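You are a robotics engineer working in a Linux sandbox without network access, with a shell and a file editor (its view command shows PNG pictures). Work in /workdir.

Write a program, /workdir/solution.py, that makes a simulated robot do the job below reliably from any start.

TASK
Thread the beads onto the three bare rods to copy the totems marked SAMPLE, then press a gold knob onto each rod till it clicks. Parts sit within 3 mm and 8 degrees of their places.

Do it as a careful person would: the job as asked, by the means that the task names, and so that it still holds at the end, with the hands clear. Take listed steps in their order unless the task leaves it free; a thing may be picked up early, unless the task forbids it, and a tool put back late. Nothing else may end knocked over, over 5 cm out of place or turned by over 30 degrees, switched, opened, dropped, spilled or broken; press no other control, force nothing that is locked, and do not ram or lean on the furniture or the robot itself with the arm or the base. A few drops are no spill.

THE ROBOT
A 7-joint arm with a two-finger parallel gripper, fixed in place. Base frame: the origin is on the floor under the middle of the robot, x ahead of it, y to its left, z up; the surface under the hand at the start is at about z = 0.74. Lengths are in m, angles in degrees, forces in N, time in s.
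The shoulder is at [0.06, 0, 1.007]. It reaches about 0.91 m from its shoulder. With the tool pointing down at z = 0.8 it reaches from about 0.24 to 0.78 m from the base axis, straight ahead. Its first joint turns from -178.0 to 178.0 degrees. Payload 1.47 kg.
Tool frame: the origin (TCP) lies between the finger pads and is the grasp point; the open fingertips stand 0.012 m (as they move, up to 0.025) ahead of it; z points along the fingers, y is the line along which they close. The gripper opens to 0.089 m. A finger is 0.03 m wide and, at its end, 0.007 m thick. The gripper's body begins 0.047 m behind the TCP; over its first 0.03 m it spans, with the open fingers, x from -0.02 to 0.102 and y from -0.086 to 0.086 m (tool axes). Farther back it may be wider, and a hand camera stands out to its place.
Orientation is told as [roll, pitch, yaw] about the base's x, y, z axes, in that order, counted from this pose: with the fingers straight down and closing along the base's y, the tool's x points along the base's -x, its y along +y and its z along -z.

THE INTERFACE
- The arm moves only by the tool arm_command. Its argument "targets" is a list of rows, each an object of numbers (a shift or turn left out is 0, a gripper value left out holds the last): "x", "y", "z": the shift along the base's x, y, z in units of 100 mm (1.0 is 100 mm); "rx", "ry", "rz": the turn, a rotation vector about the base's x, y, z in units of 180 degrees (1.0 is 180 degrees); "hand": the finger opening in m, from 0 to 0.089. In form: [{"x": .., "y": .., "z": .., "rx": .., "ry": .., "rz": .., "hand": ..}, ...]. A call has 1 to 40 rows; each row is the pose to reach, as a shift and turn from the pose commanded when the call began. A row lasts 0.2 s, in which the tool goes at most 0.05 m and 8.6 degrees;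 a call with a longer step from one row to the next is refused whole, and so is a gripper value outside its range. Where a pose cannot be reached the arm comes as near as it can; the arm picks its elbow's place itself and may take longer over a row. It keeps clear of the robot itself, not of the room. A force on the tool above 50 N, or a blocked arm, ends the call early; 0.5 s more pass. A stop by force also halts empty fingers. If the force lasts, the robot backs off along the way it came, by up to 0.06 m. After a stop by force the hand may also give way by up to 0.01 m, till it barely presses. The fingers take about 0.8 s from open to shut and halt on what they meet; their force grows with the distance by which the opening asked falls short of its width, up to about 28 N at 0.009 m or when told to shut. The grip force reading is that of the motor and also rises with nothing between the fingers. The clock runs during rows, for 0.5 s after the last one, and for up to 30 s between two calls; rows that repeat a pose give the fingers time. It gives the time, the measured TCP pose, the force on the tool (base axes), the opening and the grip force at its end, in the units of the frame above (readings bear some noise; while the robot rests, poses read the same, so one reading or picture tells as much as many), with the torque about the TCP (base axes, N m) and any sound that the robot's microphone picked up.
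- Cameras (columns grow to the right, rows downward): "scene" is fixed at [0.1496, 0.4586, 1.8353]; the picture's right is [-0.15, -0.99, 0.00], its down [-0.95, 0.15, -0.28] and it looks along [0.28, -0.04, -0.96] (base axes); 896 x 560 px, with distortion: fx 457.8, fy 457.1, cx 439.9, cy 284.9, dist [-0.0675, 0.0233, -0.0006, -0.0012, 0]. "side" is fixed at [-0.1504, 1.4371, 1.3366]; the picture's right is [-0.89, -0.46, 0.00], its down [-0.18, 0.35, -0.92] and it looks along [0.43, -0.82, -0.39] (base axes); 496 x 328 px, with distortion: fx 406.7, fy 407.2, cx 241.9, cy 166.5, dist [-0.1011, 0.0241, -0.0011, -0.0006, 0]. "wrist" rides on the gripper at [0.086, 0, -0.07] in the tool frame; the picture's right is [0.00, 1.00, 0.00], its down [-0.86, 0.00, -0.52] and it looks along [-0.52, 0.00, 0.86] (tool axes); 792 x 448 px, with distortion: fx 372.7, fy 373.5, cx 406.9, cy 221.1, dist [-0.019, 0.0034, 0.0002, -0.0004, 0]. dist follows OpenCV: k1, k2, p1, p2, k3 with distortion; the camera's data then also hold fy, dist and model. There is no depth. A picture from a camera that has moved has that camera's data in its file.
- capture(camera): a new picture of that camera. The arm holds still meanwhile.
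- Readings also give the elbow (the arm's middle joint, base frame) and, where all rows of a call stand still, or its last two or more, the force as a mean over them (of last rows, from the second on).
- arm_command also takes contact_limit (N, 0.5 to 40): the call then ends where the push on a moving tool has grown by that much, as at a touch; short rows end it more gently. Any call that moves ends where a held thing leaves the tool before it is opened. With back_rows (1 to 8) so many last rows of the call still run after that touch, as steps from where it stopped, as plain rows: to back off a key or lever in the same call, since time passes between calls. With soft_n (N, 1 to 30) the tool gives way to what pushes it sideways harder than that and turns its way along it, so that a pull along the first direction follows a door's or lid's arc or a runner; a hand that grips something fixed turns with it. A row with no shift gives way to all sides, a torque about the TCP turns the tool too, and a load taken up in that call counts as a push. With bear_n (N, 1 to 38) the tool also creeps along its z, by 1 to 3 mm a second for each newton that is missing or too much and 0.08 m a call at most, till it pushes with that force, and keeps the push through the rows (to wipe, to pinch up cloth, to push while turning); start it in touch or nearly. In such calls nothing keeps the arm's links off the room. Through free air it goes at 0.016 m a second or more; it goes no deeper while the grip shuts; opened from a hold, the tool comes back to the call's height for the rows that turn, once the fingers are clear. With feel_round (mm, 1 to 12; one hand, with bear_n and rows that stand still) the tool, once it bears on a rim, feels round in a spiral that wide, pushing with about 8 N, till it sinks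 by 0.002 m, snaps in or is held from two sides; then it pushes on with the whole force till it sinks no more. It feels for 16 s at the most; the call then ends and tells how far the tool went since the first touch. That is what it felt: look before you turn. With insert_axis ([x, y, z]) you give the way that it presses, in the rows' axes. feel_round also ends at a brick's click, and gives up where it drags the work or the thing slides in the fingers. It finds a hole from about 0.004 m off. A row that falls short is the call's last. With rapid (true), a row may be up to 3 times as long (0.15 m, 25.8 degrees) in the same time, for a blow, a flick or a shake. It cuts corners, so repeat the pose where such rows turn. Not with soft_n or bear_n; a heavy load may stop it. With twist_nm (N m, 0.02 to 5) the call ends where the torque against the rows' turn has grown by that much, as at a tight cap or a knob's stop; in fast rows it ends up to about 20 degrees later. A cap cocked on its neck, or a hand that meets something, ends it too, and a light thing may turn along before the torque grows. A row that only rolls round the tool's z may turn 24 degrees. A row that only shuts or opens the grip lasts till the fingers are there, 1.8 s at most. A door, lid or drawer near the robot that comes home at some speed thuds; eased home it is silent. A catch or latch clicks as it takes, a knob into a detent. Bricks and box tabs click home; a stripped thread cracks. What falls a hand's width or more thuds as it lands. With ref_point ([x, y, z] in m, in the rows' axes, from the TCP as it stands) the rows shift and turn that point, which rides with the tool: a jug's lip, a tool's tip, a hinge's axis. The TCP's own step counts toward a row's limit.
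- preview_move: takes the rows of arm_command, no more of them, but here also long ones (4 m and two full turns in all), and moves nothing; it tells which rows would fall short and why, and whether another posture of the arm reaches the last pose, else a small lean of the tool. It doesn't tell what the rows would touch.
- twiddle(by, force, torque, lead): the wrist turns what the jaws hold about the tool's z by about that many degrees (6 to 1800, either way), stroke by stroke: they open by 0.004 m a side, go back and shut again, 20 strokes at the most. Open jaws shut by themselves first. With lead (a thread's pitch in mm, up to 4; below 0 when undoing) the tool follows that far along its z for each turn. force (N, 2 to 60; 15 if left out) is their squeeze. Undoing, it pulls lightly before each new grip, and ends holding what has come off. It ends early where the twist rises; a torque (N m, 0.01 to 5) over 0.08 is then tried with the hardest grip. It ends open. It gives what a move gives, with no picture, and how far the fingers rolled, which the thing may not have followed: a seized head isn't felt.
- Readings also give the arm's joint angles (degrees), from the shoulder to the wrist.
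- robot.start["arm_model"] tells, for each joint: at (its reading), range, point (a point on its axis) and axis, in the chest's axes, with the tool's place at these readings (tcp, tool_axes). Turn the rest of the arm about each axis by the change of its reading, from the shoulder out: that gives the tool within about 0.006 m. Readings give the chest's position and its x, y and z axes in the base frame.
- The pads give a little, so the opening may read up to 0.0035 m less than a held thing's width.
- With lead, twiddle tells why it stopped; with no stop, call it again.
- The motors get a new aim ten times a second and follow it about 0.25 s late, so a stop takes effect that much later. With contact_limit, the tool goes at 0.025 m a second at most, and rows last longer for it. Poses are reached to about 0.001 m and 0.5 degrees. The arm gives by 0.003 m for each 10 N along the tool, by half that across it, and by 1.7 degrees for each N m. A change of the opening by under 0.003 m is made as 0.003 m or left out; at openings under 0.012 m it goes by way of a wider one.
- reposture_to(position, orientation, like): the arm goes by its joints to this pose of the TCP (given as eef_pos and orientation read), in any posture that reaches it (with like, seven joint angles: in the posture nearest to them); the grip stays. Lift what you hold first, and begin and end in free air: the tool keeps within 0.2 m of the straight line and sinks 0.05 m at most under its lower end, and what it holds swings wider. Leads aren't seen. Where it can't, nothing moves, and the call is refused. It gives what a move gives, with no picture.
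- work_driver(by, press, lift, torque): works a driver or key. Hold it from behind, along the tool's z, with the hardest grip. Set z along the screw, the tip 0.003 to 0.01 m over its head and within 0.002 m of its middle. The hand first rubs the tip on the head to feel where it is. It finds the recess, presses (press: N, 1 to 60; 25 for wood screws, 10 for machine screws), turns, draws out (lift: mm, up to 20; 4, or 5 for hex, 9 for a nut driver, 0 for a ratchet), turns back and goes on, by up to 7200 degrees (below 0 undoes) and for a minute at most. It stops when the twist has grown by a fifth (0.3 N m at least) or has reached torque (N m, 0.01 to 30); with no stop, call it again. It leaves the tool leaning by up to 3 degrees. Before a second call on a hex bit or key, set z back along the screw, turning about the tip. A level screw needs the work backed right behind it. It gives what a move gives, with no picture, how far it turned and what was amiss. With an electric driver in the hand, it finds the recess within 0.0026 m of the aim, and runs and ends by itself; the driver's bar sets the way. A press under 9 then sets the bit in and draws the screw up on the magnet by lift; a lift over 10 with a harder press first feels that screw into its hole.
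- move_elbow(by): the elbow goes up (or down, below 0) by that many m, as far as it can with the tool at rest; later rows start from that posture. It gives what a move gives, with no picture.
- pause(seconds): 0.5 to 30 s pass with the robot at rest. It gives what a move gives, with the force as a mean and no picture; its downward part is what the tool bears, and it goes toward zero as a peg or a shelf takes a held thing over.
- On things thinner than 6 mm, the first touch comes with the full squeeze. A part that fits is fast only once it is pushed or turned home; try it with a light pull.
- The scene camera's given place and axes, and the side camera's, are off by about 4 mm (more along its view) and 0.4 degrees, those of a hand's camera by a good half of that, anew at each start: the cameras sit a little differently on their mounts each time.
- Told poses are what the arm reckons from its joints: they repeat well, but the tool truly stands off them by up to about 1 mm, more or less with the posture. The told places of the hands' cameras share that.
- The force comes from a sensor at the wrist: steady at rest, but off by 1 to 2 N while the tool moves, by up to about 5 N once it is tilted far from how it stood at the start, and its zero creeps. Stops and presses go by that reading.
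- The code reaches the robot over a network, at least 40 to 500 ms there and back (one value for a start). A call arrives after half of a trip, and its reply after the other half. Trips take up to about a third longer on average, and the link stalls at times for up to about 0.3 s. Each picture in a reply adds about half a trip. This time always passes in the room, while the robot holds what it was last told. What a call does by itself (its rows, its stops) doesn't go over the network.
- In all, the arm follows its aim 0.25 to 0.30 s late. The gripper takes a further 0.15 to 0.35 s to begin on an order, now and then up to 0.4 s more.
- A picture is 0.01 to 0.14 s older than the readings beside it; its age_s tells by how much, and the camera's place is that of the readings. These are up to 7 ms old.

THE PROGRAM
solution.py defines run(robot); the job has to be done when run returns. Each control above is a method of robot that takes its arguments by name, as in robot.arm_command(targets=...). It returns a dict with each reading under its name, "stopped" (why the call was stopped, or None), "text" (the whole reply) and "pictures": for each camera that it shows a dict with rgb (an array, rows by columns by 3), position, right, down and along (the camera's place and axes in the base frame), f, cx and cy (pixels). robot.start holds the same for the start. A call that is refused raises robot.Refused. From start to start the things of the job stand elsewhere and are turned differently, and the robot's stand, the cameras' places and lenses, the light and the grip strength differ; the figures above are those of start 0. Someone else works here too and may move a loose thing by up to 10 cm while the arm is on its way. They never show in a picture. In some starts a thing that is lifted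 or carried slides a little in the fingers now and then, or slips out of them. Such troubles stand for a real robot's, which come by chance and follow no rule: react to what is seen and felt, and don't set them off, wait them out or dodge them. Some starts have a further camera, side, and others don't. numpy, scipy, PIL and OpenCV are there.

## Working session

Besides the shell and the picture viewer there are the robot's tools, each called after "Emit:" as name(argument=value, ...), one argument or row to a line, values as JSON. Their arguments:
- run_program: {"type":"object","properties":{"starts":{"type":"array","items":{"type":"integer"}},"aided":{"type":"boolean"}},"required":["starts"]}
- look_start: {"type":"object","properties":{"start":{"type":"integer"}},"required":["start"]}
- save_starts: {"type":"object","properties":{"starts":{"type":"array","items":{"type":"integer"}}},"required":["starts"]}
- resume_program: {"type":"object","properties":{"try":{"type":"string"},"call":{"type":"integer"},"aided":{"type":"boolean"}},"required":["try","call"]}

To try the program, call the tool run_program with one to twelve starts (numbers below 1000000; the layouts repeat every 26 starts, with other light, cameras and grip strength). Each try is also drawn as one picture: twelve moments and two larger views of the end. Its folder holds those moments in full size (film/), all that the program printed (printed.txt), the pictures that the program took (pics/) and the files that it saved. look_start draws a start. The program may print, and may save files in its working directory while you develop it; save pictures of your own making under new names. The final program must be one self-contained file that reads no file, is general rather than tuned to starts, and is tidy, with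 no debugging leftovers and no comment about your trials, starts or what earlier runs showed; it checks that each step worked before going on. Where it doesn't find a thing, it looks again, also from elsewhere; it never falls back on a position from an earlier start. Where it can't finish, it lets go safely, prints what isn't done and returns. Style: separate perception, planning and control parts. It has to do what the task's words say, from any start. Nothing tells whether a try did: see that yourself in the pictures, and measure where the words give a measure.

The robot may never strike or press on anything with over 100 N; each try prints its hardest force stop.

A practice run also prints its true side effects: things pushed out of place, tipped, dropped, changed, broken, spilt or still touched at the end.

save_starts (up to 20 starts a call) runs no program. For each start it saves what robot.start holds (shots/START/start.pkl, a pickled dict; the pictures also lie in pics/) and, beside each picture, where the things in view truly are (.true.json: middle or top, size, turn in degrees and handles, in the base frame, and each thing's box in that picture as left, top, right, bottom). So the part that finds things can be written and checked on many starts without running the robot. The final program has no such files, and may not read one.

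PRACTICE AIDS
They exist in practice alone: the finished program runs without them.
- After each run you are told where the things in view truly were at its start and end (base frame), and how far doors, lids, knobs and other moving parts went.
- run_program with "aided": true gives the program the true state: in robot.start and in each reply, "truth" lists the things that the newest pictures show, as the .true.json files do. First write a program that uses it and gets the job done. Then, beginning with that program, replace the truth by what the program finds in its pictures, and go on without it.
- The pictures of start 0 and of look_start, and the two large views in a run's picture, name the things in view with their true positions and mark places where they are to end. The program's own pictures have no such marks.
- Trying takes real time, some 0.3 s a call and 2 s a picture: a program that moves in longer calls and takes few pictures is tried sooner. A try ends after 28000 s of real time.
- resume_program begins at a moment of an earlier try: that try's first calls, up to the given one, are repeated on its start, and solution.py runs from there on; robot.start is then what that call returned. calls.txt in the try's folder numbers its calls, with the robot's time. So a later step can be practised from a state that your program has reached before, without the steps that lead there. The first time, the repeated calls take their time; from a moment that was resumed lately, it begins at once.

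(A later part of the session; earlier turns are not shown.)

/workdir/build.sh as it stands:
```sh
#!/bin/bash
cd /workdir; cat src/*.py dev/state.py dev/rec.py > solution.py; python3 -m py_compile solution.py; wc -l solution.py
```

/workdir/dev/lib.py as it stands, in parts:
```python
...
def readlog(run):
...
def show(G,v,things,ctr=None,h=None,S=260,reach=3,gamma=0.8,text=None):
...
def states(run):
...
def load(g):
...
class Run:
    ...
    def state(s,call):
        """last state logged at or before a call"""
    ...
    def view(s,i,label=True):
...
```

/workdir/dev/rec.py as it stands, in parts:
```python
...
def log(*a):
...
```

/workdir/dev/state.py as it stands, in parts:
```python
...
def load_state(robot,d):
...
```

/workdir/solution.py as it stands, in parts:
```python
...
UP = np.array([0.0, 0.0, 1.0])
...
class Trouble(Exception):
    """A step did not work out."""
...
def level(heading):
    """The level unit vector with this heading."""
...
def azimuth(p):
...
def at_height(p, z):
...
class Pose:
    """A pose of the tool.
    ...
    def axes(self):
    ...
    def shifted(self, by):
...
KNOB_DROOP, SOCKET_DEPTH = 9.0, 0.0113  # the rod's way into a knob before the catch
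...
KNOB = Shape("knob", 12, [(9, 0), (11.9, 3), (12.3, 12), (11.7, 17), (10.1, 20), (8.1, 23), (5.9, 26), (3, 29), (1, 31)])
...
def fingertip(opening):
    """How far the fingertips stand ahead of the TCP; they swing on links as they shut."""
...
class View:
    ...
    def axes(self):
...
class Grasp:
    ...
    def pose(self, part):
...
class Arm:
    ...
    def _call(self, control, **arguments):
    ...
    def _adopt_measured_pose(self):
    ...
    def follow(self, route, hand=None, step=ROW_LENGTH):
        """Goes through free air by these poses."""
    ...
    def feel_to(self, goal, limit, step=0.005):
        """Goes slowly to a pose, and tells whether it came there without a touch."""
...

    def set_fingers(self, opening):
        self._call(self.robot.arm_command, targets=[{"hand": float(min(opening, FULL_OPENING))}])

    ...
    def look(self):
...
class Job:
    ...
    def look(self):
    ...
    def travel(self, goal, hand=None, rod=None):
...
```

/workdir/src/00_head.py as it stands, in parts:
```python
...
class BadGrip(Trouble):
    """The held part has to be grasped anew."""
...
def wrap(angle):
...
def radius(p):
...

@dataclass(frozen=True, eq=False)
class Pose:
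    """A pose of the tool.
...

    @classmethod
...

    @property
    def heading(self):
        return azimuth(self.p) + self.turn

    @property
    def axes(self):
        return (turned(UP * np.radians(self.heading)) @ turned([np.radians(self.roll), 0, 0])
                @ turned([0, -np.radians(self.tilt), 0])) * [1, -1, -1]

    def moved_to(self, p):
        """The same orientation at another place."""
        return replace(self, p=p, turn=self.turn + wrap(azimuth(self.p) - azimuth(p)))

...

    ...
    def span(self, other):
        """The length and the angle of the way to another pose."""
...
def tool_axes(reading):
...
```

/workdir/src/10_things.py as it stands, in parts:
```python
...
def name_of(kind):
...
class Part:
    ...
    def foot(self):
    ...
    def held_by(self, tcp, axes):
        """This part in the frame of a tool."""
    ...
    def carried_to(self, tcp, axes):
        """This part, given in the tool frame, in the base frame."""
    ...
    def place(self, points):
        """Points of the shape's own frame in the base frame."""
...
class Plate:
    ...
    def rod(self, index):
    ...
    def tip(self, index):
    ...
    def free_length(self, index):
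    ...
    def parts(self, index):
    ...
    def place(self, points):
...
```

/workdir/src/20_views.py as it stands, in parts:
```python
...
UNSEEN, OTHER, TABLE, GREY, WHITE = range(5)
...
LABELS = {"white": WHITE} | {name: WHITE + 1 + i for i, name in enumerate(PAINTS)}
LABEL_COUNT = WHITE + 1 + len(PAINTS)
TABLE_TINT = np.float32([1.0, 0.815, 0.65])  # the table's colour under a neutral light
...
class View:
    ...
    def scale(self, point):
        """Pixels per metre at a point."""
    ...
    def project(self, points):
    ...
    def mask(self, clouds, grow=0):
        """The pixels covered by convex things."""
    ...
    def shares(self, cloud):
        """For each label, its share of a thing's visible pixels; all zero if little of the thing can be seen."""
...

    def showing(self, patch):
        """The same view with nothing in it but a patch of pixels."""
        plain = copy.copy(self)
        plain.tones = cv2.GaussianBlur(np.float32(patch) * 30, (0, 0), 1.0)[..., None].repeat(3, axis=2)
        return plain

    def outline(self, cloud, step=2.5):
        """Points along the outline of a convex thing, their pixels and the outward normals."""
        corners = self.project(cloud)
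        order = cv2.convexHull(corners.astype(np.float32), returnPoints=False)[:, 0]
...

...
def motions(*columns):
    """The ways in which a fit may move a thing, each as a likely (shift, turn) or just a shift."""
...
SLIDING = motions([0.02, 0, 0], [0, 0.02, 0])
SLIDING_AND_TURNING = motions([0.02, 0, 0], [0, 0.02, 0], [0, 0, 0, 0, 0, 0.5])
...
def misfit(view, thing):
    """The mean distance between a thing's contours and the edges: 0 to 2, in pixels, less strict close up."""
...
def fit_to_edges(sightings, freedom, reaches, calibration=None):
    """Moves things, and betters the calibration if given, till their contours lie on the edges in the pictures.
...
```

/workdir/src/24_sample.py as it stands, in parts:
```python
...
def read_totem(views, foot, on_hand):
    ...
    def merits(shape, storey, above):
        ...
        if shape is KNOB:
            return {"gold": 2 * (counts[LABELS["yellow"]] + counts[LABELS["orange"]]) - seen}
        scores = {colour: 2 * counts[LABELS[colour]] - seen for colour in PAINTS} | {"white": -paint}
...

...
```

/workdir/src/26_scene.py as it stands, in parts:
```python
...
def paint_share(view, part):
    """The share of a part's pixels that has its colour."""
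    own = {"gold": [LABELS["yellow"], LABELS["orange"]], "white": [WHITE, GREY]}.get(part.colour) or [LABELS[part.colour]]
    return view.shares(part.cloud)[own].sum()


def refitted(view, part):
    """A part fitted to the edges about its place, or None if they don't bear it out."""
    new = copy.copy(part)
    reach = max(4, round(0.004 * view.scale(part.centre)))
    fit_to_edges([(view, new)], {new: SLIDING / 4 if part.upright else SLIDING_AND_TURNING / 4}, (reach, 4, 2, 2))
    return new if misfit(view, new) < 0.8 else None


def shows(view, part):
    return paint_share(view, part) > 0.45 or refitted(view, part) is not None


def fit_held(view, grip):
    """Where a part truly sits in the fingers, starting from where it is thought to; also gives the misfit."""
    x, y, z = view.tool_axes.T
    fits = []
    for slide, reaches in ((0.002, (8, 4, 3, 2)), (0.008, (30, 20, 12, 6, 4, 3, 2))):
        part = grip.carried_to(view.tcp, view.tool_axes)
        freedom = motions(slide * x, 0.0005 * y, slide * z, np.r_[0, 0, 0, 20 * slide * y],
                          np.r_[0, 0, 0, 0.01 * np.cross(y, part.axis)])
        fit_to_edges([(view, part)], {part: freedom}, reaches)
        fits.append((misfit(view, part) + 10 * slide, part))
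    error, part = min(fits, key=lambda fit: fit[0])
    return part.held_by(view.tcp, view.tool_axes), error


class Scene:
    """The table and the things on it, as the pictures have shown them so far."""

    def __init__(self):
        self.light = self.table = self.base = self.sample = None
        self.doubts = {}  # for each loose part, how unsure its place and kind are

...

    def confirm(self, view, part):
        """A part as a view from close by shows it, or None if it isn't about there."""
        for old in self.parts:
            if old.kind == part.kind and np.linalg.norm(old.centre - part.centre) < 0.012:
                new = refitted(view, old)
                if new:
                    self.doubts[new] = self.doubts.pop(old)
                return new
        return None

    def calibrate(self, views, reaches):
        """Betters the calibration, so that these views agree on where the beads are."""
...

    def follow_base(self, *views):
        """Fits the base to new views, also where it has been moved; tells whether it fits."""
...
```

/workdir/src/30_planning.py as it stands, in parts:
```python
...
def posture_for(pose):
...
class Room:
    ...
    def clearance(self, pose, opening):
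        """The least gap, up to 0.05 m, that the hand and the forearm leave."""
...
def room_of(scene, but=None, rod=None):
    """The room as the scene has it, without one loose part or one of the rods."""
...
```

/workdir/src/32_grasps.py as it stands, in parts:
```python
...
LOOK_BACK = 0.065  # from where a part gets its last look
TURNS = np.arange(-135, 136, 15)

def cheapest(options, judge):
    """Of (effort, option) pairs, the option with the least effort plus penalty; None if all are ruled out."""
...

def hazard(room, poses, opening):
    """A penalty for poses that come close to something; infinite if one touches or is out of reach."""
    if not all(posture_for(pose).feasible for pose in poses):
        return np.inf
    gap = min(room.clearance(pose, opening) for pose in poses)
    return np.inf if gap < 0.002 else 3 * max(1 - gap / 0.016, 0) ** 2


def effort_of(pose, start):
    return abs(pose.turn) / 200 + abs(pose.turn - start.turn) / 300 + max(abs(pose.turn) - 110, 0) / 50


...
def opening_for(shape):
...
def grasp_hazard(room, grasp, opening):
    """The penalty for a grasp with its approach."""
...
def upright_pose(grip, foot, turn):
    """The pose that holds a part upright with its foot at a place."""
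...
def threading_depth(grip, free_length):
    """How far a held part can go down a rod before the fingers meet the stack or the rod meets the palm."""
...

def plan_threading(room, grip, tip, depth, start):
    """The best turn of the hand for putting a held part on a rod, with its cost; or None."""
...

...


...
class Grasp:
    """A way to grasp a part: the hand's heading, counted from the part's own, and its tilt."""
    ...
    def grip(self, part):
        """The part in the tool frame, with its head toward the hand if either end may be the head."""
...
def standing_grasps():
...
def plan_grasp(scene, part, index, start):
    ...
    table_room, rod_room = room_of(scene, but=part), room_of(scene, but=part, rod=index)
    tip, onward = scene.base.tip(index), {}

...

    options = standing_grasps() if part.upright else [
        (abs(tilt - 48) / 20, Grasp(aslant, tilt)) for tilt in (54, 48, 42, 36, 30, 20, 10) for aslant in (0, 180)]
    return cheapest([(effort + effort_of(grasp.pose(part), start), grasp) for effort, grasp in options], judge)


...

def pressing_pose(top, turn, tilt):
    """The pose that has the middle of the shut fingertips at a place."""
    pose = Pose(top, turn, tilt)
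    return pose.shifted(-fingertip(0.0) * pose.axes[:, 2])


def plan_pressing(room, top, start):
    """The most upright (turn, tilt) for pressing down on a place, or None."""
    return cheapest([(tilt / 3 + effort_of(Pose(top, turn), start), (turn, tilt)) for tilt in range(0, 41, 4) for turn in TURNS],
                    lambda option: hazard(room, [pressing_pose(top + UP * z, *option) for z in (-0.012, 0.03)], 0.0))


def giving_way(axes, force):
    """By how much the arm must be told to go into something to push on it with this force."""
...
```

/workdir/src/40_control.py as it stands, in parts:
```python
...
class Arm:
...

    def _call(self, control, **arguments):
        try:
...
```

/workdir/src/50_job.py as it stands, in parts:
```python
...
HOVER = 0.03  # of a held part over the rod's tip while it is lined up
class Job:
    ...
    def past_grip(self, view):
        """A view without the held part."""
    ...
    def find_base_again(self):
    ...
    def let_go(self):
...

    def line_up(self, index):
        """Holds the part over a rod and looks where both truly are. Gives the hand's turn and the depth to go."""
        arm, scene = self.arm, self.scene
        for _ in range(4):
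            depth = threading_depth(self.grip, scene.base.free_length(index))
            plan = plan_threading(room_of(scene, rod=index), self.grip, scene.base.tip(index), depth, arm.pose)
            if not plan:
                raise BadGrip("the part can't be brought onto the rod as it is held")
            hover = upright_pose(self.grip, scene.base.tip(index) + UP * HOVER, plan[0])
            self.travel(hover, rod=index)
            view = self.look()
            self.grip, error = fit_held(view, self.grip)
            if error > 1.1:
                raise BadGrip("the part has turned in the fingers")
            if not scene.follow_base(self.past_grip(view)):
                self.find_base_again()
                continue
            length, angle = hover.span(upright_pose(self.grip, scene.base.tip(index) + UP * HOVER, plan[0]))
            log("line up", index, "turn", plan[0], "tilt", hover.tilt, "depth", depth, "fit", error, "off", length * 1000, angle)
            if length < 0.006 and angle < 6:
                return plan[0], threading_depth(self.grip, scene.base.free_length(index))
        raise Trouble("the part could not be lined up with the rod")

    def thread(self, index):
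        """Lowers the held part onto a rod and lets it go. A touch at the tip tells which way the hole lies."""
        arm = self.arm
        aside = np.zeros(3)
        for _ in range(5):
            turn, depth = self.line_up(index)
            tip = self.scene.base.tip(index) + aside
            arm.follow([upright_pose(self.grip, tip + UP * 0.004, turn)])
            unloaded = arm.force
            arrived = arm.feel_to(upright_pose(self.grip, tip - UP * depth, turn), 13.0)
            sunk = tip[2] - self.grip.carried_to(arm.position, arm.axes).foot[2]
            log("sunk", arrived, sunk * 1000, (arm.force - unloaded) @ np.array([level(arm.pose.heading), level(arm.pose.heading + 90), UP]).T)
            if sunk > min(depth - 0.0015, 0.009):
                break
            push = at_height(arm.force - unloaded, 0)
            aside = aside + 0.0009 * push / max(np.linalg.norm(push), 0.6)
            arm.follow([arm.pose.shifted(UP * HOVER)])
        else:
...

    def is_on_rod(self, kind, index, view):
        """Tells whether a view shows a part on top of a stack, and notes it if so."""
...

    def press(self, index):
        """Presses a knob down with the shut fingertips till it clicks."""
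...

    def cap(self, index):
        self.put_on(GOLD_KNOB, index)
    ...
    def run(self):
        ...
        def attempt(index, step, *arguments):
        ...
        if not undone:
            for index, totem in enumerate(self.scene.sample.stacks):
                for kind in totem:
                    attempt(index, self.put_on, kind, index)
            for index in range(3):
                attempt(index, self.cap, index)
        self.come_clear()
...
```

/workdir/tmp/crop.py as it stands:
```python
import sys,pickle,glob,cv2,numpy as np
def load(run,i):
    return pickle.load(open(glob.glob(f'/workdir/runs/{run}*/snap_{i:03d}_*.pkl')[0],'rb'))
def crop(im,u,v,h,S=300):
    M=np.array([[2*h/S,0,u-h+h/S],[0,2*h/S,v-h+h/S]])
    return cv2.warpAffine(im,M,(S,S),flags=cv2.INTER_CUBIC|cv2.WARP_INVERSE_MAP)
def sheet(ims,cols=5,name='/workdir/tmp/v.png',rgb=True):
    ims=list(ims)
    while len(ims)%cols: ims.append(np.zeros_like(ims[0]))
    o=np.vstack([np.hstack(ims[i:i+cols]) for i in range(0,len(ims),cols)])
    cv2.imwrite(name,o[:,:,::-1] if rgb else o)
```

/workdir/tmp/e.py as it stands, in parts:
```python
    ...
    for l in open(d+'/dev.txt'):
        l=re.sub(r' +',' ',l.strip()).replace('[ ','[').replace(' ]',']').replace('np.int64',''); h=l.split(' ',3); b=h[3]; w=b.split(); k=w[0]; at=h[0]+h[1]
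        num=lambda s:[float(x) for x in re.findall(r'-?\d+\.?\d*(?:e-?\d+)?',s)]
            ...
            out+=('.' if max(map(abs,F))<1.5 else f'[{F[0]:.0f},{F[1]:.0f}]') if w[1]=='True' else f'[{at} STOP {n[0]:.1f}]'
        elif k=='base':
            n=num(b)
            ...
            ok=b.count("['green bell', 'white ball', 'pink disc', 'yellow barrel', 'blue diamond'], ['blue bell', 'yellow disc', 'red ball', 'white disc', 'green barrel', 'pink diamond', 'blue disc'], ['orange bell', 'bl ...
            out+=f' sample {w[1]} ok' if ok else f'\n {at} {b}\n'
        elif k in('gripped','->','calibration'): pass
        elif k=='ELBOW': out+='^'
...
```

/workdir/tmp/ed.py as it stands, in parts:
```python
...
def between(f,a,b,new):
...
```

View /workdir/tmp/v.png

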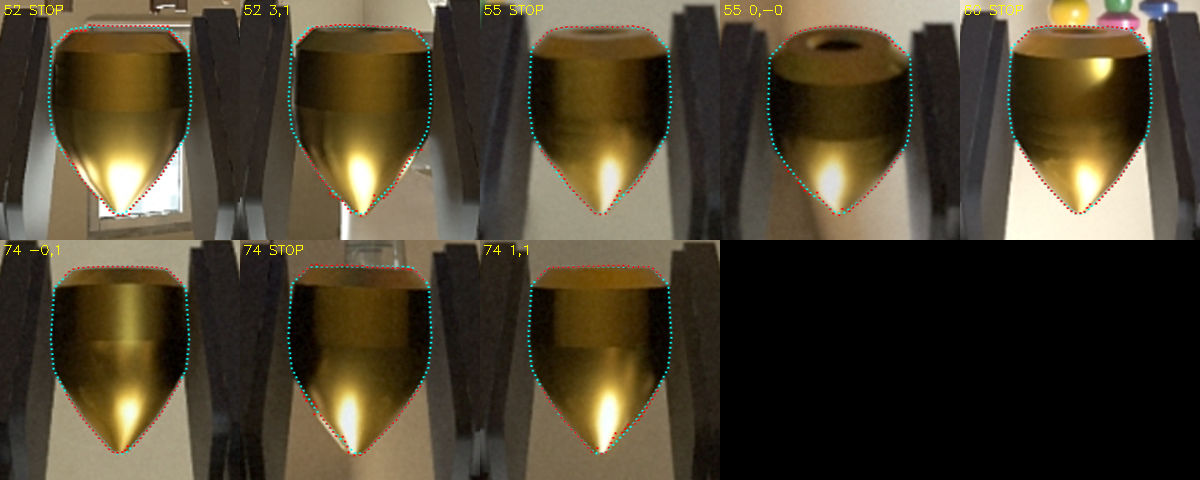

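```bash
cd /workdir && cat > tmp/c.py <<'E'
"""calls: run c1 c2 ..."""
import sys; sys.path.insert(0,'dev')
from lib import *
L=readlog(sys.argv[1])
for i in map(int,sys.argv[2:]):
    n,kw,r=L[i]; t=kw.get('targets',[{}])
    print(i,n,len(t),{k:round(v,3) for k,v in t[-1].items()},{k:v for k,v in kw.items() if k!='targets'},{k:(v[:170] if isinstance(v,str) else v) for k,v in r.items() if k not in('truth','pictures','elbow','chest position','chest axes','clock','text','torque','grip_force') and v is not None})
E
python3 tmp/c.py 016_start74 45 78 320; python3 tmp/c.py 016_start55 384 385; grep -B3 -A3 'c32[0-1] ' runs/016_start74/dev.txt | cut -c1-150;  grep -B4 -A3 'c279 ' runs/016_start60/dev.txt | cut -c1-150
```

```text
45 arm_command 14 {'x': 0.0, 'y': -0.001, 'z': -0.638, 'rx': 0.0, 'ry': -0.0, 'rz': -0.0} {'contact_limit': 13.0} {'eef_pos': [0.8173, -0.1217, 0.8675], 'orientation': [0.2, 25.2, 170.9], 'ft_force': [-1.8, -0.3, 6.2], 'gripper_width': 0.0467, 'joint angles': [-6.4, 49.5, -4.1, 69.7, 4.5, 35.7, -2.3], "joints allow a turn about the tool's z of": [200.0, -200.0]}
78 arm_command 14 {'x': 0.0, 'y': -0.001, 'z': -0.64, 'rx': 0.0, 'ry': -0.0, 'rz': 0.0} {'contact_limit': 13.0} {'eef_pos': [0.8161, -0.1217, 0.8645], 'orientation': [0.1, 23.1, 170.7], 'ft_force': [-0.2, -1.1, 6.3], 'gripper_width': 0.0517, 'joint angles': [-6.4, 50.8, -4.3, 66.9, 4.6, 39.4, -2.2], "joints allow a turn about the tool's z of": [200.0, -190.0]}
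320 arm_command 11 {'x': -0.001, 'y': -0.0, 'z': -0.48, 'rx': 0.0, 'ry': 0.0, 'rz': -0.0} {'contact_limit': 13.0} {'stopped': "stopped in row 8: the force on the tool changed by as much as was asked; the commanded pose now lies on the row's line, as far along as the tool got", 'eef_pos': [0.6483, -0.1137, 0.9033], 'orientation': [0.2, -1.4, 139.3], 'ft_force': [-1.0, 0.1, -0.1], 'gripper_width': 0.0384, 'joint angles': [-6.4, 29.3, -6.1, 87.7, 3.9, 64.6, 27.3], "joints allow a turn about the tool's z of": [160.0, -230.0], 'stopped in row 8': "the force on the tool changed by as much as was asked; the commanded pose now lies on the row's line, as far along as the tool got"}
384 arm_command 1 {'hand': 0.0} {} {'eef_pos': [0.1832, 0.4695, 0.7712], 'orientation': [0.2, 29.9, 0.3], 'ft_force': [-0.3, -0.1, 0.4], 'mean force': [-0.33, 0.13, 0.03], 'gripper_width': 0.0248, 'joint angles': [106.9, 42.3, -49.6, 109.2, 59.8, 75.0, -153.9], "joints allow a turn about the tool's z of": [90.0, -20.0]}
385 arm_command 4 {'x': 0.169, 'y': 0.001, 'z': 0.629, 'rx': -0.0, 'ry': -0.0, 'rz': -0.0} {} {'stopped': 'stopped in row 4: the held thing left the tool; the commanded pose is now the measured one', 'eef_pos': [0.2006, 0.4699, 0.8342], 'orientation': [-0.1, 29.7, 0.0], 'ft_force': [-0.1, 0.4, -0.1], 'gripper_width': 0.0, 'joint angles': [107.5, 36.7, -54.0, 106.7, 53.5, 80.5, -149.6], "joints allow a turn about the tool's z of": [100.0, -30.0], 'stopped in row 4': 'the held thing left the tool; the commanded pose is now the measured one'}
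c314 p82 t602 gripped [0.5425 0.2115 0.756 ] 0.038 [-0.1 -0.5  0.2]
c318 p83 t609 base [-0.1896  0.5905] 0.666
c318 p83 t609 line up 2 turn -30 tilt 0.0 depth 0.044 fit 0.279 off 1.599 1.694
c320 p83 t613 sunk False 17.397 [-1.0737 -0.1308  0.4   ]
c323 p84 t616 on the rod 0.873 0.638
c323 p84 t616 pick gold knob [ 0.4661 -0.0093  0.7523] turn -59.313 tilt 54
c330 p86 t631 gripped [ 0.4664 -0.0086  0.7523] 0.025 [ 0.1 -0.7  0. ]
c268 p69 t544 sunk True 60.529 [-0.0349 -0.0937  0.4   ]
c271 p70 t546 on the rod 0.857 0.744
c271 p70 t546 pick blue barrel [0.3859 0.5764 0.754 ] turn 0.0 tilt 0
c278 p72 t561 gripped [0.3863 0.5759 0.754 ] 0.03 [-0.2 -0.1  0. ]
c279 p72 t562 TROUBLE there is no free spot to set the part down
c280 p72 t594 TROUBLE the part can't be brought onto the rod as it is held
c281 p72 t595 GIVEN UP 2 there is no free spot to set the part down
c281 p72 t595 put down [0.1387 0.5342 0.7668] turn -75.0 tilt 0
```

```bash
cd /workdir && grep -h 'press\|c33[0-9] ' runs/016_start74/dev.txt | sed 's/  */ /g; s/np.int64//' | cut -c1-130;  grep -h 'press ' runs/016_start{52,55,60}/dev.txt | sed 's/  */ /g; s/np.int64//' | cut -c1-130; cat > tmp/a.py <<'E'
import sys; sys.path.insert(0,'dev')
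from lib import *
G=load(globals()); ims=[]
R=Run(G,'016_start74')
for i in (87,88,89,90,91):
    sc=R.state(R.pics[i][0]+1); v=R.view(i); ims.append(show(G,v,[sc.base.parts(0)[-1]] if i>87 else [R.grip.carried_to(v.tcp,v.tool_axes)],ctr=v.project(sc.base.tip(0)+UP*0.01),h=v.scale(sc.base.tip(0))*0.04,S=260,text=str(i)))
sheet(ims,5)
E
python3 tmp/a.py
```

```text
c330 p86 t631 gripped [ 0.4664 -0.0086 0.7523] 0.025 [ 0.1 -0.7 0. ]
c334 p87 t640 base [0.5117 0.4365] 0.508
c334 p87 t640 line up 0 turn -135 tilt -45.0 depth 0.007 fit 0.133 off 2.254 0.567
c336 p87 t643 sunk True 5.753 [-0.1566 0.9775 0.6 ]
c339 p88 t646 on the rod 0.614 1.159
c344 p89 t657 press ((0), 20) True [ 0.2 -0.4 4.3] [-0.6 -0.1 0.3]
c345 p89 t659 pressed [ 1.8 -0.7 4. ] [-4.6 0.1 10.3] 
c351 p90 t666 press ((0), 20) True [-0.4 -0.3 3.8] [-0.9 -0.4 0.8]
c352 p90 t668 pressed [ 2.3 -1.2 3.1] [-6.6 0.4 13.1] 
c358 p91 t676 press ((0), 20) True [ 0.6356 -0.384 1.2402] [-0.3 -0.4 0.5]
c359 p91 t679 pressed [ 2.1 -0. 0.2] [-10.4 1.9 14.9] 
c389 p97 t729 press ((0), 4) True [0.5717 0.0752 0.8657] [ 0.1 -0.1 1.2]
c390 p97 t731 pressed [ 2. -0.7 -0.2] [-1.2 0.1 13. ] 
c396 p98 t738 press ((0), 4) True [-0.0316 0.1413 0.9628] [ 0. -0.4 0.5]
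c397 p98 t741 pressed [ 2.1 -0.4 -0.3] [-2.2 0.3 14.2] 
c403 p99 t748 press ((0), 4) True [0.3718 0.0577 0.8692] [-0.3 -0.3 0.5]
c404 p99 t750 pressed [ 2.4 -0.2 -0.7] [-4.3 0. 16.7] snap
c442 p106 t824 press ((0), 0) True [0.394 0.1489 0.6198] [-0.2 -0.1 0.6]
c443 p106 t826 pressed [ 2.3 -0.1 -0.5] [-2.2 0.8 13.4] 
c449 p107 t833 press ((0), 0) True [0.7384 0.0587 0.719 ] [-0.3 -0.3 0.7]
c450 p107 t835 pressed [ 2.2 -0.1 -0.9] [-5.3 0.5 16.6] snap
c288 p76 t554 press ((0), 0) True [ 0.0781 -0.0677 0.096 ] [ 0.3 -0.3 0.4]
c327 p83 t627 press ((0), 0) True [-0.0043 0.0788 0.2295] [ 0.2 -0.6 0.7]
c334 p84 t636 press ((0), 0) True [0.586 0.3294 0.3301] [ 0.4 -0.3 0.6]
c428 p114 t792 press ((0), 0) True [ 0.375 0.019 -0.0674] [-0.5 0.2 0.7]
c435 p115 t801 press ((0), 0) True [ 0.1023 0.1305 -0.161 ] [-0.5 0.2 0.4]
c473 p122 t869 press ((0), 0) True [ 0.525 -0.006 0.1496] [-0.7 -0.5 0.7]
c333 p83 t695 press ((0), 0) True [0.2007 0.6243 0.2817] [-0.4 -0.1 0.7]
c340 p84 t703 press ((0), 0) True [-0.1863 -0.5006 0.1847] [-0.2 0. 0.4]
```

View /workdir/tmp/v.png

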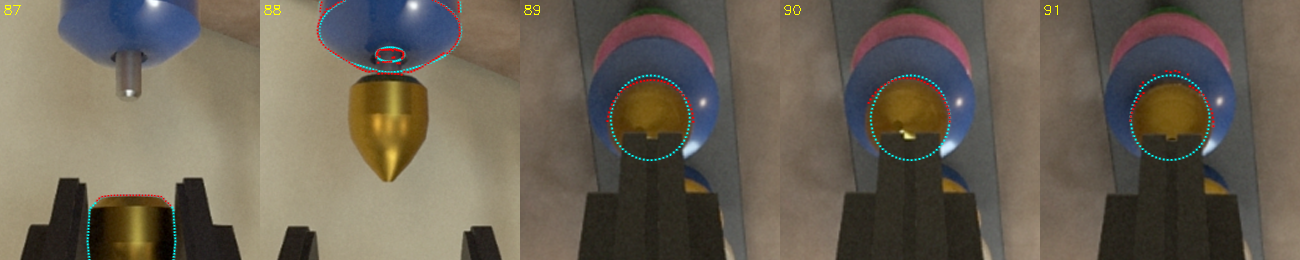

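```bash
cd /workdir && python3 - <<'E'
import sys; sys.path.insert(0,'tmp'); from ed import *
sub('40','''    def set_fingers(''','''    def push(self, by):
        """Shifts the aim while the tool bears on something and so doesn't follow."""
        self._call(self.robot.arm_command, targets=[dict(zip("xyz", (by * 10).tolist()))])
        self.told_p, self.pose = self.told_p + by, self.pose.shifted(by)
        if self.reading["stopped"]:
            self._adopt_measured_pose()
            raise Trouble(self.reading["stopped"])

    def set_fingers(''')
E
cat > dev/exp.sh <<'E'
#!/bin/bash
# exp.sh file run call : builds solution.py with an experiment(j) that starts from the logged state
cd /workdir; python3 - "$2" "$3" <<'P'
import sys; sys.path.insert(0,'dev')
from lib import *
pickle.dump([x for x in states(sys.argv[1]) if x[0]<=int(sys.argv[2])][-1][3],open('/workdir/states/exp.pkl','wb'))
P
(cat src/*.py dev/state.py; cat $1; echo "
def run(robot):
    import pickle; experiment(load_state(robot,pickle.load(open('/workdir/states/exp.pkl','rb'))))"; cat dev/rec.py) > solution.py; python3 -m py_compile solution.py
E
chmod +x dev/exp.sh; cat > tmp/x1.py <<'E'

def experiment(j):
    arm,sc=j.arm,j.scene; top=sc.base.tip(0)+UP*(KNOB.height-SOCKET_DEPTH); out=level(azimuth(top))
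    def P(z,o,dx=0,tilt=20):
        p=Pose(top+UP*z+out*dx,0,tilt); return p.shifted(-fingertip(o)*p.axes[:,2])
    j.travel(P(0.03,0),hand=0.0,rod=0)
    for o in (0,0.014,0.02):
        arm.follow([P(0.02,o)],hand=o); arm.set_fingers(o); res=[]
        for dx in (-12,-6,0,6,12):
            arm.follow([P(0.013 if o==0 else 0.008,o,dx/1000)]); t=not arm.feel_to(P(-0.016,o,dx/1000),2.5,step=0.002)
            res.append(round((arm.position+fingertip(o)*arm.axes[:,2]-top)[2]*1000,1) if t else None); arm.follow([P(0.013,o,dx/1000)])
        log('PROBE',o,arm.opening,res)
    o=0.016; arm.follow([P(0.02,o)],hand=o); arm.set_fingers(o); arm.follow([P(0.005,o)]); f0=arm.force; arm.feel_to(P(-0.02,o),2.5,step=0.002); p0=arm.position; arm.sounds=''
    R=np.array([out,np.cross(UP,out),UP])
    for k in range(14):
        arm.push(at_height(p0-arm.position,0)*1.0-UP*0.0025); log('PUSH',R@(arm.position-p0)*1000,R@(arm.force-f0),arm.opening)
        if arm.sounds or (arm.force-f0)[2]>28: break
    arm.follow([P(0.03,o)]); j.look()
E
dev/exp.sh tmp/x1.py 016_start74 339
```

```text
(no output)
```

Emit:
resume_program(
  try="016_start74",
  call=339,
  aided=true,
)

```text
start 74: the program crashed; ended at 754 s after 67 calls; force stops 0; side effects: none; picture: runs/017_start74/film.png
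truly, at the start (base frame, m): totem base middle [0.732, -0.118, 0.829], turned -3.0 degrees; green bell bead middle [0.496, -0.074, 0.752], turned 6.0 degrees; white ball bead middle [0.805, -0.285, 0.756], turned 20.0 degrees; pink disc bead middle [0.347, -0.337, 0.746], turned 91.0 degrees; yellow barrel bead middle [0.583, -0.032, 0.754], turned 116.0 degrees; blue diamond bead middle [0.373, -0.079, 0.752], turned 14.0 degrees; blue bell bead middle [0.596, 0.037, 0.752], turned 34.0 degrees; yellow disc bead middle [0.564, -0.469, 0.746], turned -56.0 degrees; red ball bead middle [0.65, 0.205, 0.756], turned -58.0 degrees; white disc bead middle [0.372, 0.122, 0.746], turned -22.0 degrees; green barrel bead middle [0.501, 0.378, 0.754], turned 24.0 degrees; pink diamond bead middle [0.688, -0.439, 0.752], turned 152.0 degrees; blue disc bead middle [0.603, -0.37, 0.746], turned -45.0 degrees; orange bell bead middle [0.485, -0.297, 0.752], turned 20.0 degrees; blue barrel bead middle [0.675, 0.113, 0.754], turned 51.0 degrees; white diamond bead middle [0.501, -0.14, 0.752], turned 3.0 degrees
truly, at the end (base frame, m): totem base middle [0.732, -0.117, 0.829], turned -3.0 degrees; green bell bead middle [0.817, -0.122, 0.772], turned -68.0 degrees; white ball bead middle [0.817, -0.122, 0.8], turned 28.0 degrees; pink disc bead middle [0.817, -0.121, 0.822], turned 179.0 degrees; yellow barrel bead middle [0.817, -0.121, 0.842], turned 80.0 degrees; blue diamond bead middle [0.818, -0.121, 0.868], turned 66.0 degrees; blue bell bead middle [0.732, -0.117, 0.772], turned 28.0 degrees; yellow disc bead middle [0.733, -0.117, 0.79], turned -21.0 degrees; red ball bead middle [0.732, -0.118, 0.812], turned -92.0 degrees; white disc bead middle [0.733,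 -0.118, 0.834], turned -18.0 degrees; green barrel bead middle [0.732, -0.117, 0.854], turned -23.0 degrees; pink diamond bead middle [0.733, -0.117, 0.88], turned 177.0 degrees; blue disc bead middle [0.733, -0.117, 0.898], turned -21.0 degrees; orange bell bead middle [0.647, -0.113, 0.772], turned 16.0 degrees; blue barrel bead middle [0.648, -0.113, 0.798], turned 26.0 degrees; white diamond bead middle [0.647, -0.113, 0.824], turned -22.0 degrees
Traceback (most recent call last):
  File "solution.py", line 1878, in run
    np.set_printoptions(suppress=True); _R.append(Recorder(robot)); _run(_R[0])
                                                                    ~~~~^^^^^^^
  File "solution.py", line 1847, in run
    import pickle; experiment(load_state(robot,pickle.load(open('/workdir/states/exp.pkl','rb'))))
                   ~~~~~~~~~~^^^^^^^^^^^^^^^^^^^^^^^^^^^^^^^^^^^^^^^^^^^^^^^^^^^^^^^^^^^^^^^^^^^^^
  File "solution.py", line 1844, in experiment
    arm.follow([P(0.03,o)]); j.look()
    ~~~~~~~~~~^^^^^^^^^^^^^
  File "solution.py", line 1423, in follow
    raise Trouble(self.reading["stopped"] or "the arm fell short of its goal")
<run_path>.Trouble: stopped in row 4: the held thing left the tool; the commanded pose is now the measured one
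```

```bash
cd /workdir; sed 's/  */ /g; s/np.float64//g' runs/017*/dev.txt | cut -c1-140
```

```text
c19 p-1 t677 PROBE 0 0.0 [(0.3), (2.0), (4.0), (6.2), (8.5)]
c36 p-1 t706 PROBE 0.014 0.014 [(-7.1), (-8.8), (-6.8), (-3.8), (-2.3)]
c53 p-1 t737 PROBE 0.02 0.02 [None, (-13.4), (-11.1), (-9.2), (-6.8)]
c58 p-1 t744 PUSH [ 0.2807 0.1485 -0.0994] [-1. -1.6 2.2] 0.016
c59 p-1 t745 PUSH [ 0.0022 0.0048 -0.4987] [-0.1 -1.2 3.7] 0.017
c60 p-1 t746 PUSH [ 0.4805 0.1826 -0.998 ] [-1.6 -2. 5.8] 0.017
c61 p-1 t747 PUSH [ 0.3989 0.0734 -1.2969] [-2. -1.2 8.4] 0.018
c62 p-1 t748 PUSH [ 0.2 0.1 -1.9] [-2.9 -1.4 10.6] 0.018
c63 p-1 t750 PUSH [ 0.1 0.2 -1.9] [-2.2 -1.4 11.6] 0.018
c64 p-1 t750 PUSH [-0. 0.2 -1.9] [-3.1 -1.6 13.6] 0.018
c65 p-1 t751 PUSH [ 0.2 0.1 -2. ] [-7.5 -1.4 17.2] 0.018
c66 p-1 t751 HEARD snap
c66 p-1 t752 PUSH [ 0. -0.2 -2.9] [-5.9 -1.1 17.8] 0.018
c67 p-1 t752 STOPPED stopped in row 4: the held thing left the tool; the commanded pose is now the measured one
```

```bash
cd /workdir && cat > tmp/a.py <<'E'
import sys; sys.path.insert(0,'dev')
from lib import *
G=load(globals())
R=Run(G,'016_start60'); sc=R.state(271); p=[p for p in sc.parts if name_of(p.kind)=='blue barrel'][0]; tip=sc.base.tip(2); room=room_of(sc,but=p,rod=2)
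print(radius(tip),wrap(sc.base.heading-azimuth(tip)),tip)
for tilt in (15,20,25,30,35,42):
    g=Grasp(0,tilt).grip(p); d=threading_depth(g,sc.base.free_length(2)); o=[]
    for turn in (-45,-30,-15,0,15,30,45):
        P=[upright_pose(g,tip+UP*h,turn) for h in (-d,-d/2,0,0.03,0.06)]; Q=[posture_for(x) for x in P]
        o.append(f'{turn}: s{max(q.stretch for q in Q):.3f} b{min(q.wrist_bend for q in Q):.0f} c{min(room.clearance(x,opening_for(p.shape)) for x in P)*1000:.0f}')
    print(tilt,round(d,3),' | '.join(o))
E
python3 tmp/a.py; cat tmp/plan2.py | head -50
```

```text
0.788218038077369 23.28357294545185 [0.7986 0.2752 0.89  ]
15 0.06 -45: s0.696 b74 c-6 | -30: s0.684 b71 c-5 | -15: s0.677 b69 c4 | 0: s0.675 b69 c13 | 15: s0.677 b69 c18 | 30: s0.684 b71 c18 | 45: s0.696 b74 c14
20 0.06 -45: s0.680 b71 c-10 | -30: s0.665 b59 c-9 | -15: s0.655 b52 c-2 | 0: s0.652 b50 c5 | 15: s0.655 b52 c10 | 30: s0.665 b59 c10 | 45: s0.680 b71 c5
25 0.06 -45: s0.665 b61 c-11 | -30: s0.646 b48 c-12 | -15: s0.634 b41 c-8 | 0: s0.630 b38 c-4 | 15: s0.634 b41 c2 | 30: s0.646 b48 c2 | 45: s0.665 b61 c-3
30 0.06 -45: s0.650 b53 c-11 | -30: s0.628 b40 c-12 | -15: s0.613 b31 c-9 | 0: s0.608 b28 c-8 | 15: s0.613 b31 c-7 | 30: s0.628 b40 c-7 | 45: s0.650 b53 c-7
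35 0.06 -45: s0.637 b49 c-10 | -30: s0.612 b34 c-12 | -15: s0.595 b23 c-13 | 0: s0.588 b18 c-12 | 15: s0.595 b23 c-12 | 30: s0.612 b34 c-12 | 45: s0.637 b49 c-11
42 0.06 -45: s0.621 b45 c-9 | -30: s0.593 b28 c-15 | -15: s0.573 b14 c-13 | 0: s0.564 b5 c-15 | 15: s0.573 b14 c-16 | 30: s0.593 b28 c-17 | 45: s0.621 b45 c-15
import sys; sys.path.insert(0,'/workdir/tmp')
from plan import *
S=pickle.load(open('/workdir/tmp/fix.pkl','rb'))
def scene2(s):
    sc=Scene(); tc,th,(c,h)=S[s]; sc.table=Table(tc,th)
    if radius(c)<0.7: c=tc+0.27*level(th+90)-0.35*level(th); h=th
    sc.sample=Plate(at_height(c,SAMPLE_TOP),h,ST)
    T=truth(s); b=T.pop('totem base'); sc.base=Plate(at_height(b['centre'],PLATE_TOP),b['yaw'])
    sc.base.rod_lengths=(.134,.158,.134)
    if cosd(sc.base.heading-h)<0: sc.base.heading+=180
    for n,t in T.items(): sc.doubts[resting(*K(n)[0],np.array(t['centre']),UP)]=0
    return sc
if __name__=='__main__':
  for s in map(int,sys.argv[1:]):
    sc=scene2(s); cur=Pose(around_shoulder(0.45,azimuth(sc.base.centre),1.05)); out=[]; t0=time.time()
    for i in range(3):
        for kind in ST[i]:
            ps=[p for p in sc.parts if p.kind==kind]
            if ps:
                p=ps[0]; o=plan_grasp(sc,p,i,cur)
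                if not o: out.append(f'[NOGRASP {name_of(kind)} r{radius(p.centre):.2f}]')
                else:
                    try:
                        g=grasp_pose(p,*o); near=backed_off(g,LOOK_BACK); op=opening_for(p.shape); r1=plan_route(room_of(sc),cur,near,op)
                        gap=room_of(sc,but=p).clearance(g,op); del sc.doubts[p]; grip=p.held_by(g.p,g.axes); tip=sc.base.tip(i); d=threading_depth(grip,sc.base.free_length(i))
                        turn,c=plan_threading(room_of(sc,rod=i),grip,tip,d,near); hv=upright_pose(grip,tip+UP*0.02,turn)
                        r2=plan_route(room_of(sc,rod=i),near,hv,2*p.shape.radius); cur=upright_pose(grip,tip+UP*0.04,turn)
                        out.append(f'{g.tilt:.0f}/{g.turn:.0f}/{turn}'+(f'g{gap*1000:.0f}' if gap<0.008 else '')+'v'*(len(r1)+len(r2)-6)+'^'*int(max(r1[0].p[2],r2[0].p[2])>1))
                    except Trouble as e: out.append(f'[{e} {name_of(kind)} r{radius(p.centre):.2f}]')
            sc.base.stacks[i].append(kind)
    print(s,f'{time.time()-t0:.0f}s',' '.join(out),flush=True)
```

```bash
cd /workdir && python3 - <<'E'
import sys; sys.path.insert(0,'tmp'); from ed import *
between('30','''    @property
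    def feasible(self):''','''    @property
    def joint_angles''','''    @property
    def strain(self):
        """Zero with room to spare, and one at a limit of the reach or of a joint."""
        return max(0.0, (self.stretch - 0.618) / 0.02, (0.2 - self.stretch) / 0.03, (abs(self.wrist_roll) - 105) / 20,
                   (24 - self.wrist_bend) / 10, (self.wrist_bend - 140) / 10, (abs(self.hand_roll) - 150) / 15)

    @property
    def feasible(self):
        return self.strain < 1

''')
between('32','def hazard(','def effort_of','''def hazard(room, poses, opening):
    """A penalty for poses that come close to something or to a limit; infinite if one touches or is out of reach."""
    strain = max(posture_for(pose).strain for pose in poses)
    gap = min(room.clearance(pose, opening) for pose in poses) if strain < 1 else 0.0
    return np.inf if gap < 0.002 else 3 * max(1 - gap / 0.016, 0) ** 2 + strain ** 2


''')
between('32','def plan_threading(','@dataclass\nclass Grasp','''def plan_threading(room, grip, base, index, start):
    """The best (turn of the hand, depth) for putting a held part on a rod, and its cost."""
    def judge(option):
        turn, depth = option
        poses = [upright_pose(grip, tip + UP * height, turn) for height in (-depth, -depth / 2, 0.0, 0.03, 0.06)]
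        penalties[option] = hazard(room, poses, opening_for(grip.shape))
        return penalties[option]

    tip, deepest, penalties = base.tip(index), threading_depth(grip, base.free_length(index)), {}
    efforts = {(turn, depth): effort_of(Pose(tip, turn), start) + 25 * (deepest - depth)
               for turn in TURNS for depth in np.minimum(deepest, (0.06, 0.04, 0.016))}
    option = cheapest([(effort, option) for option, effort in efforts.items()], judge)
    return (option, efforts[option] + penalties[option]) if option else (None, np.inf)


''')
between('32','    tip, onward = scene.base.tip(index), {}','    options = standing_grasps() if part.upright else [\n        (abs(tilt - 48)','''    onward = {}

    def judge(grasp):
        grip = grasp.grip(part)
        lean = round(np.degrees(np.arctan2(grip.axis[0], -grip.axis[2])))
        if lean not in onward:
            onward[lean] = plan_threading(rod_room, grip, scene.base, index, Pose(grip.centre))[1] if abs(lean) < 75 else np.inf
        return onward[lean] + (onward[lean] < np.inf and grasp_hazard(table_room, grasp.pose(part), opening_for(part.shape)))

''')
between('32','def pressing_pose(','def giving_way','''def pressing_pose(top, turn, tilt):
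    """The pose that has the point between the fingertips at a place."""
    pose = Pose(top, turn, tilt)
    return pose.shifted(-fingertip(NEST) * pose.axes[:, 2])


def plan_pressing(room, top, start):
    """The most upright (turn, tilt) for pressing down on a place, or None."""
    return cheapest([(tilt / 3 + effort_of(Pose(top, turn), start), (turn, tilt)) for tilt in range(0, 41, 4) for turn in TURNS],
                    lambda option: hazard(room, [pressing_pose(top + UP * z, *option) for z in (-0.014, 0.02)], NEST))


''')
sub('32','TURNS = np.arange','NEST = 0.016  # the opening at which a knob\'s point nests between the fingertips\nTURNS = np.arange')
between('26','def refitted(','def shows(','''def refitted(view, part):
    """A part fitted to the edges about its place, or None if they don't bear it out."""
    new = copy.copy(part)
    reach = max(4, round(0.004 * view.scale(part.centre)))
    if part.shape is KNOB:
        view = view.showing(np.isin(view.labels, GOLDEN) & view.mask([part.cloud], grow=reach))
    fit_to_edges([(view, new)], {new: SLIDING / 4 if part.upright else SLIDING_AND_TURNING / 4}, (reach, 4, 2, 2))
    return new if misfit(view, new) < 0.8 else None


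''')
sub('26','''{"gold": [LABELS["yellow"], LABELS["orange"]], "white"''','''{"gold": GOLDEN, "white"''')
sub('20','LABEL_COUNT =','GOLDEN = [LABELS["yellow"], LABELS["orange"]]\nLABEL_COUNT =')
sub('24','''(counts[LABELS["yellow"]] + counts[LABELS["orange"]])''','counts[GOLDEN].sum()')
between('20','    def showing(','    def outline(','''    def showing(self, patch):
        """The same view with nothing in it but a patch of pixels, with its bays and holes filled."""
        plain, filled = copy.copy(self), np.zeros(patch.shape, np.float32)
        if patch.any():
            cv2.fillConvexPoly(filled, cv2.convexHull(cv2.findNonZero(np.uint8(patch))), 30.0)
        plain.tones = cv2.GaussianBlur(filled, (0, 0), 1.0)[..., None].repeat(3, axis=2)
        return plain

''')
between('26','def fit_held(','class Scene','''def fit_held(view, grip):
    """Where a part truly sits in the fingers, starting from where it is thought to; also gives the misfit.

    Its weight and a rod can only push it up or down and tip it. A level slide shows just in its size, which
    tells less than the look before the grasp did, so that is believed only where nothing else fits.
    """
    y = view.tool_axes[:, 1]
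    fits = []
    for slide, sideways, reaches in ((0.003, 0.0, (10, 6, 4, 3, 2)), (0.008, 0.008, (30, 20, 12, 6, 4, 3, 2))):
        part = grip.carried_to(view.tcp, view.tool_axes)
        freedom = motions(slide * UP, 0.0005 * y, sideways * np.cross(y, UP), np.r_[0, 0, 0, 15 * slide * y],
                          np.r_[0, 0, 0, 0.01 * np.cross(y, part.axis)])
        fit_to_edges([(view, part)], {part: freedom}, reaches)
        fits.append((misfit(view, part) + 30 * sideways, part))
    log("held", *(f"{error:.2f}" for error, _ in fits), (fits[1][1].centre - fits[0][1].centre) @ np.cross(y, UP) * 1000)
    part = min(fits, key=lambda fit: fit[0])[1]
    return part.held_by(view.tcp, view.tool_axes), misfit(view, part)


''')
between('26','    def confirm(','    def calibrate','''    def confirm(self, view, part):
        """A part as a view from close by shows it, or None if it isn't about there."""
        for old in self.parts:
            if old.kind == part.kind and np.linalg.norm(old.centre - part.centre) < 0.012:
                new = refitted(view, old) or (old if view.shares(old.cloud)[TABLE] < 0.25 else None)
                if new:
                    self.doubts[new] = self.doubts.pop(old)
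                return new
        return None

''')
between('40','    def push(','    def set_fingers','''    def push(self, by):
        """Shifts the aim, also where the tool bears on something and so doesn't follow."""
        self._call(self.robot.arm_command, targets=[dict(zip("xyz", (by * 10).tolist()))])
        self.told_p, self.pose = self.told_p + by, self.pose.shifted(by)
        if self.reading["stopped"]:
            self._adopt_measured_pose()
            raise Trouble(self.reading["stopped"])

''')
between('50','    def line_up(','    def is_on_rod','''    def line_up(self, index):
        """Holds the part over a rod and looks where both truly are. Gives the hand's turn and the depth to go."""
        arm, scene = self.arm, self.scene
        for _ in range(4):
            option, _ = plan_threading(room_of(scene, rod=index), self.grip, scene.base, index, arm.pose)
            if not option:
                raise BadGrip("the part can't be brought onto the rod as it is held")
            turn, depth = option
            hover = upright_pose(self.grip, scene.base.tip(index) + UP * HOVER, turn)
            self.travel(hover, rod=index)
            view = self.look()
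            self.grip, error = fit_held(view, self.grip)
            if error > 1.1:
                raise BadGrip("the part has turned in the fingers")
            if not scene.follow_base(self.past_grip(view)):
                self.find_base_again()
                continue
            length, angle = hover.span(upright_pose(self.grip, scene.base.tip(index) + UP * HOVER, turn))
            log("line up", index, "turn", turn, "tilt", hover.tilt, "depth", depth, "fit", error, "off", length * 1000, angle)
            if length < 0.006 and angle < 6:
                return turn, min(depth, threading_depth(self.grip, scene.base.free_length(index)))
        raise Trouble("the part could not be lined up with the rod")

    def sunk(self, index):
        """How far the held part's foot is below a rod's tip."""
        return self.scene.base.tip(index)[2] - self.grip.carried_to(self.arm.position, self.arm.axes).foot[2]

    def feel_onto(self, index, depth):
        """Lowers the held part step by step, giving way as its chamfer leads it. Tells whether it came that deep."""
        arm = self.arm
        start, unloaded, load = arm.position, arm.force, np.zeros(3)
        for step in range(20):
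            aside = at_height(load, 0) * (np.hypot(*load[:2]) > 0.6)
            if load[2] > 5 and not aside.any() or np.hypot(*(arm.position - start)[:2]) > 0.004:
                break
            down = np.interp(load[2], (1.0, 3.0, 6.0), (0.002, 0.0007, 0.0))
            arm.push(0.0003 * aside / max(1, np.linalg.norm(aside) / 3) - UP * min(down, max(depth - self.sunk(index), 0.0007)))
            load = arm.force - unloaded
            log("step", self.sunk(index) * 1000, load @ np.array([level(arm.pose.heading), level(arm.pose.heading + 90), UP]).T)
            if self.sunk(index) > depth - 0.0005:
                log("entered", step, ((arm.position - start) @ np.array([level(arm.pose.heading), level(arm.pose.heading + 90)]).T * 1000).round(1))
                return True
        return False

    def thread(self, index):
        """Lowers the held part onto a rod and lets it go."""
        arm = self.arm
        for ahead, left in ((0, 0), (0, 0), (2, 0), (-2, 0), (0, 2), (0, -2)):
            turn, depth = self.line_up(index)
            aside = 0.001 * (ahead * level(arm.pose.heading) + left * level(arm.pose.heading + 90))
            arm.follow([upright_pose(self.grip, self.scene.base.tip(index) + aside + UP * 0.003, turn)])
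            if self.feel_onto(index, min(depth, 0.007)):
                break
            log("NOT IN", self.sunk(index) * 1000)
            arm.follow([arm.pose.shifted(UP * HOVER)])
        else:
            raise BadGrip("the part does not go onto the rod")
        if depth > self.sunk(index) + 0.002:
            unloaded = arm.force
            arrived = arm.feel_to(arm.pose.shifted(UP * (self.sunk(index) - depth)), 8.0)
            log("sunk", arrived, self.sunk(index) * 1000, (arm.force - unloaded) @ np.array([level(arm.pose.heading), level(arm.pose.heading + 90), UP]).T)
        rise = self.sunk(index) + 0.045
        self.let_go()
        arm.follow([arm.pose.shifted(UP * rise)])

''')
between('50','    def press(','    def cap(','''    def bear_down(self, force):
        """Pushes straight down, step by step, till a click is heard or the force is reached."""
        arm = self.arm
        start, unloaded, arm.sounds = arm.position, arm.force, ""
        for _ in range(18):
            load = arm.force - unloaded
            if arm.heard_click or load[2] > force:
                break
            give = 0.0004 * at_height(load, 0) / max(1, np.hypot(*load[:2]) / 5)
            arm.push(at_height(start + give - arm.position, -0.0025))
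        log("pressed", (arm.position - start) * 1000, arm.force - unloaded)

    def press(self, index):
        """Presses a knob down, with its point nested between the fingertips, till it clicks."""
        arm, scene = self.arm, self.scene
        for force in (24.0, 30.0, 36.0):
            top = scene.base.tip(index) + UP * (KNOB.height - SOCKET_DEPTH)
            option = plan_pressing(room_of(scene, rod=index), top, arm.pose)
            if not option:
                raise Trouble("the knob is out of reach")
            self.travel(pressing_pose(top + UP * 0.02, *option), hand=NEST, rod=index)
            if not scene.follow_base(self.look()):
                self.find_base_again()
                continue
            top = scene.base.tip(index) + UP * (KNOB.height - SOCKET_DEPTH)
            arm.follow([pressing_pose(top + UP * 0.004, *option)])
            touched = not arm.feel_to(pressing_pose(top - UP * 0.014, *option), 3.0, step=0.002)
            log("press", option, touched, (arm.position + fingertip(NEST) * arm.axes[:, 2] - top) * 1000, arm.force)
            arm.sounds = ""
            with suppress(Trouble):  # to the robot, a knob that leaves the fingertips is a thing lost
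                if touched:
                    self.bear_down(force)
                arm.follow([pressing_pose(top, *option)])
            arm.follow([pressing_pose(top + UP * 0.02, *option)])
            if arm.heard_click:
                return
        raise Trouble("the knob did not click")

''')
sub('40','''    def _call(''','''    @property
    def heard_click(self):
        return "snap" in self.sounds or "click" in self.sounds

    def _call(''')
sub('50','''            for index, totem in enumerate(self.scene.sample.stacks):
                for kind in totem:
                    attempt(index, self.put_on, kind, index)
            for index in range(3):
''','''            far_to_near = sorted(range(3), key=lambda index: -radius(self.scene.base.rod(index)))
            for index in far_to_near:
                for kind in self.scene.sample.stacks[index]:
                    attempt(index, self.put_on, kind, index)
            for index in far_to_near:
''')
E
python3 - <<'E'
s=open('/workdir/tmp/e.py').read()
s=s.replace("        elif k=='base':","""        elif k=='step': peak=max(peak,num(b)[3])
        elif k=='held':
            n=num(b)
            if n[1]<n[0]: out+=f'<{at} free {n[2]:.1f}>'
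        elif k=='entered':
            n=num(b); out+=(f'{{{n[0]:.0f}:{n[1]},{n[2]} {peak:.0f}N}}' if max(map(abs,n[1:]))>0.55 or peak>2.5 else ''); peak=0
        elif k=='base':""").replace("out=''","out=''; peak=0").replace("('gripped','->','calibration'): pass","('gripped','->','calibration') or 'left the tool' in b and k=='STOPPED': pass")
s=s.replace("f' sample {w[1]} ok'","f' sample ok'")
open('/workdir/tmp/e.py','w').write(s)
E
./build.sh
```

```text
1912 solution.py
```

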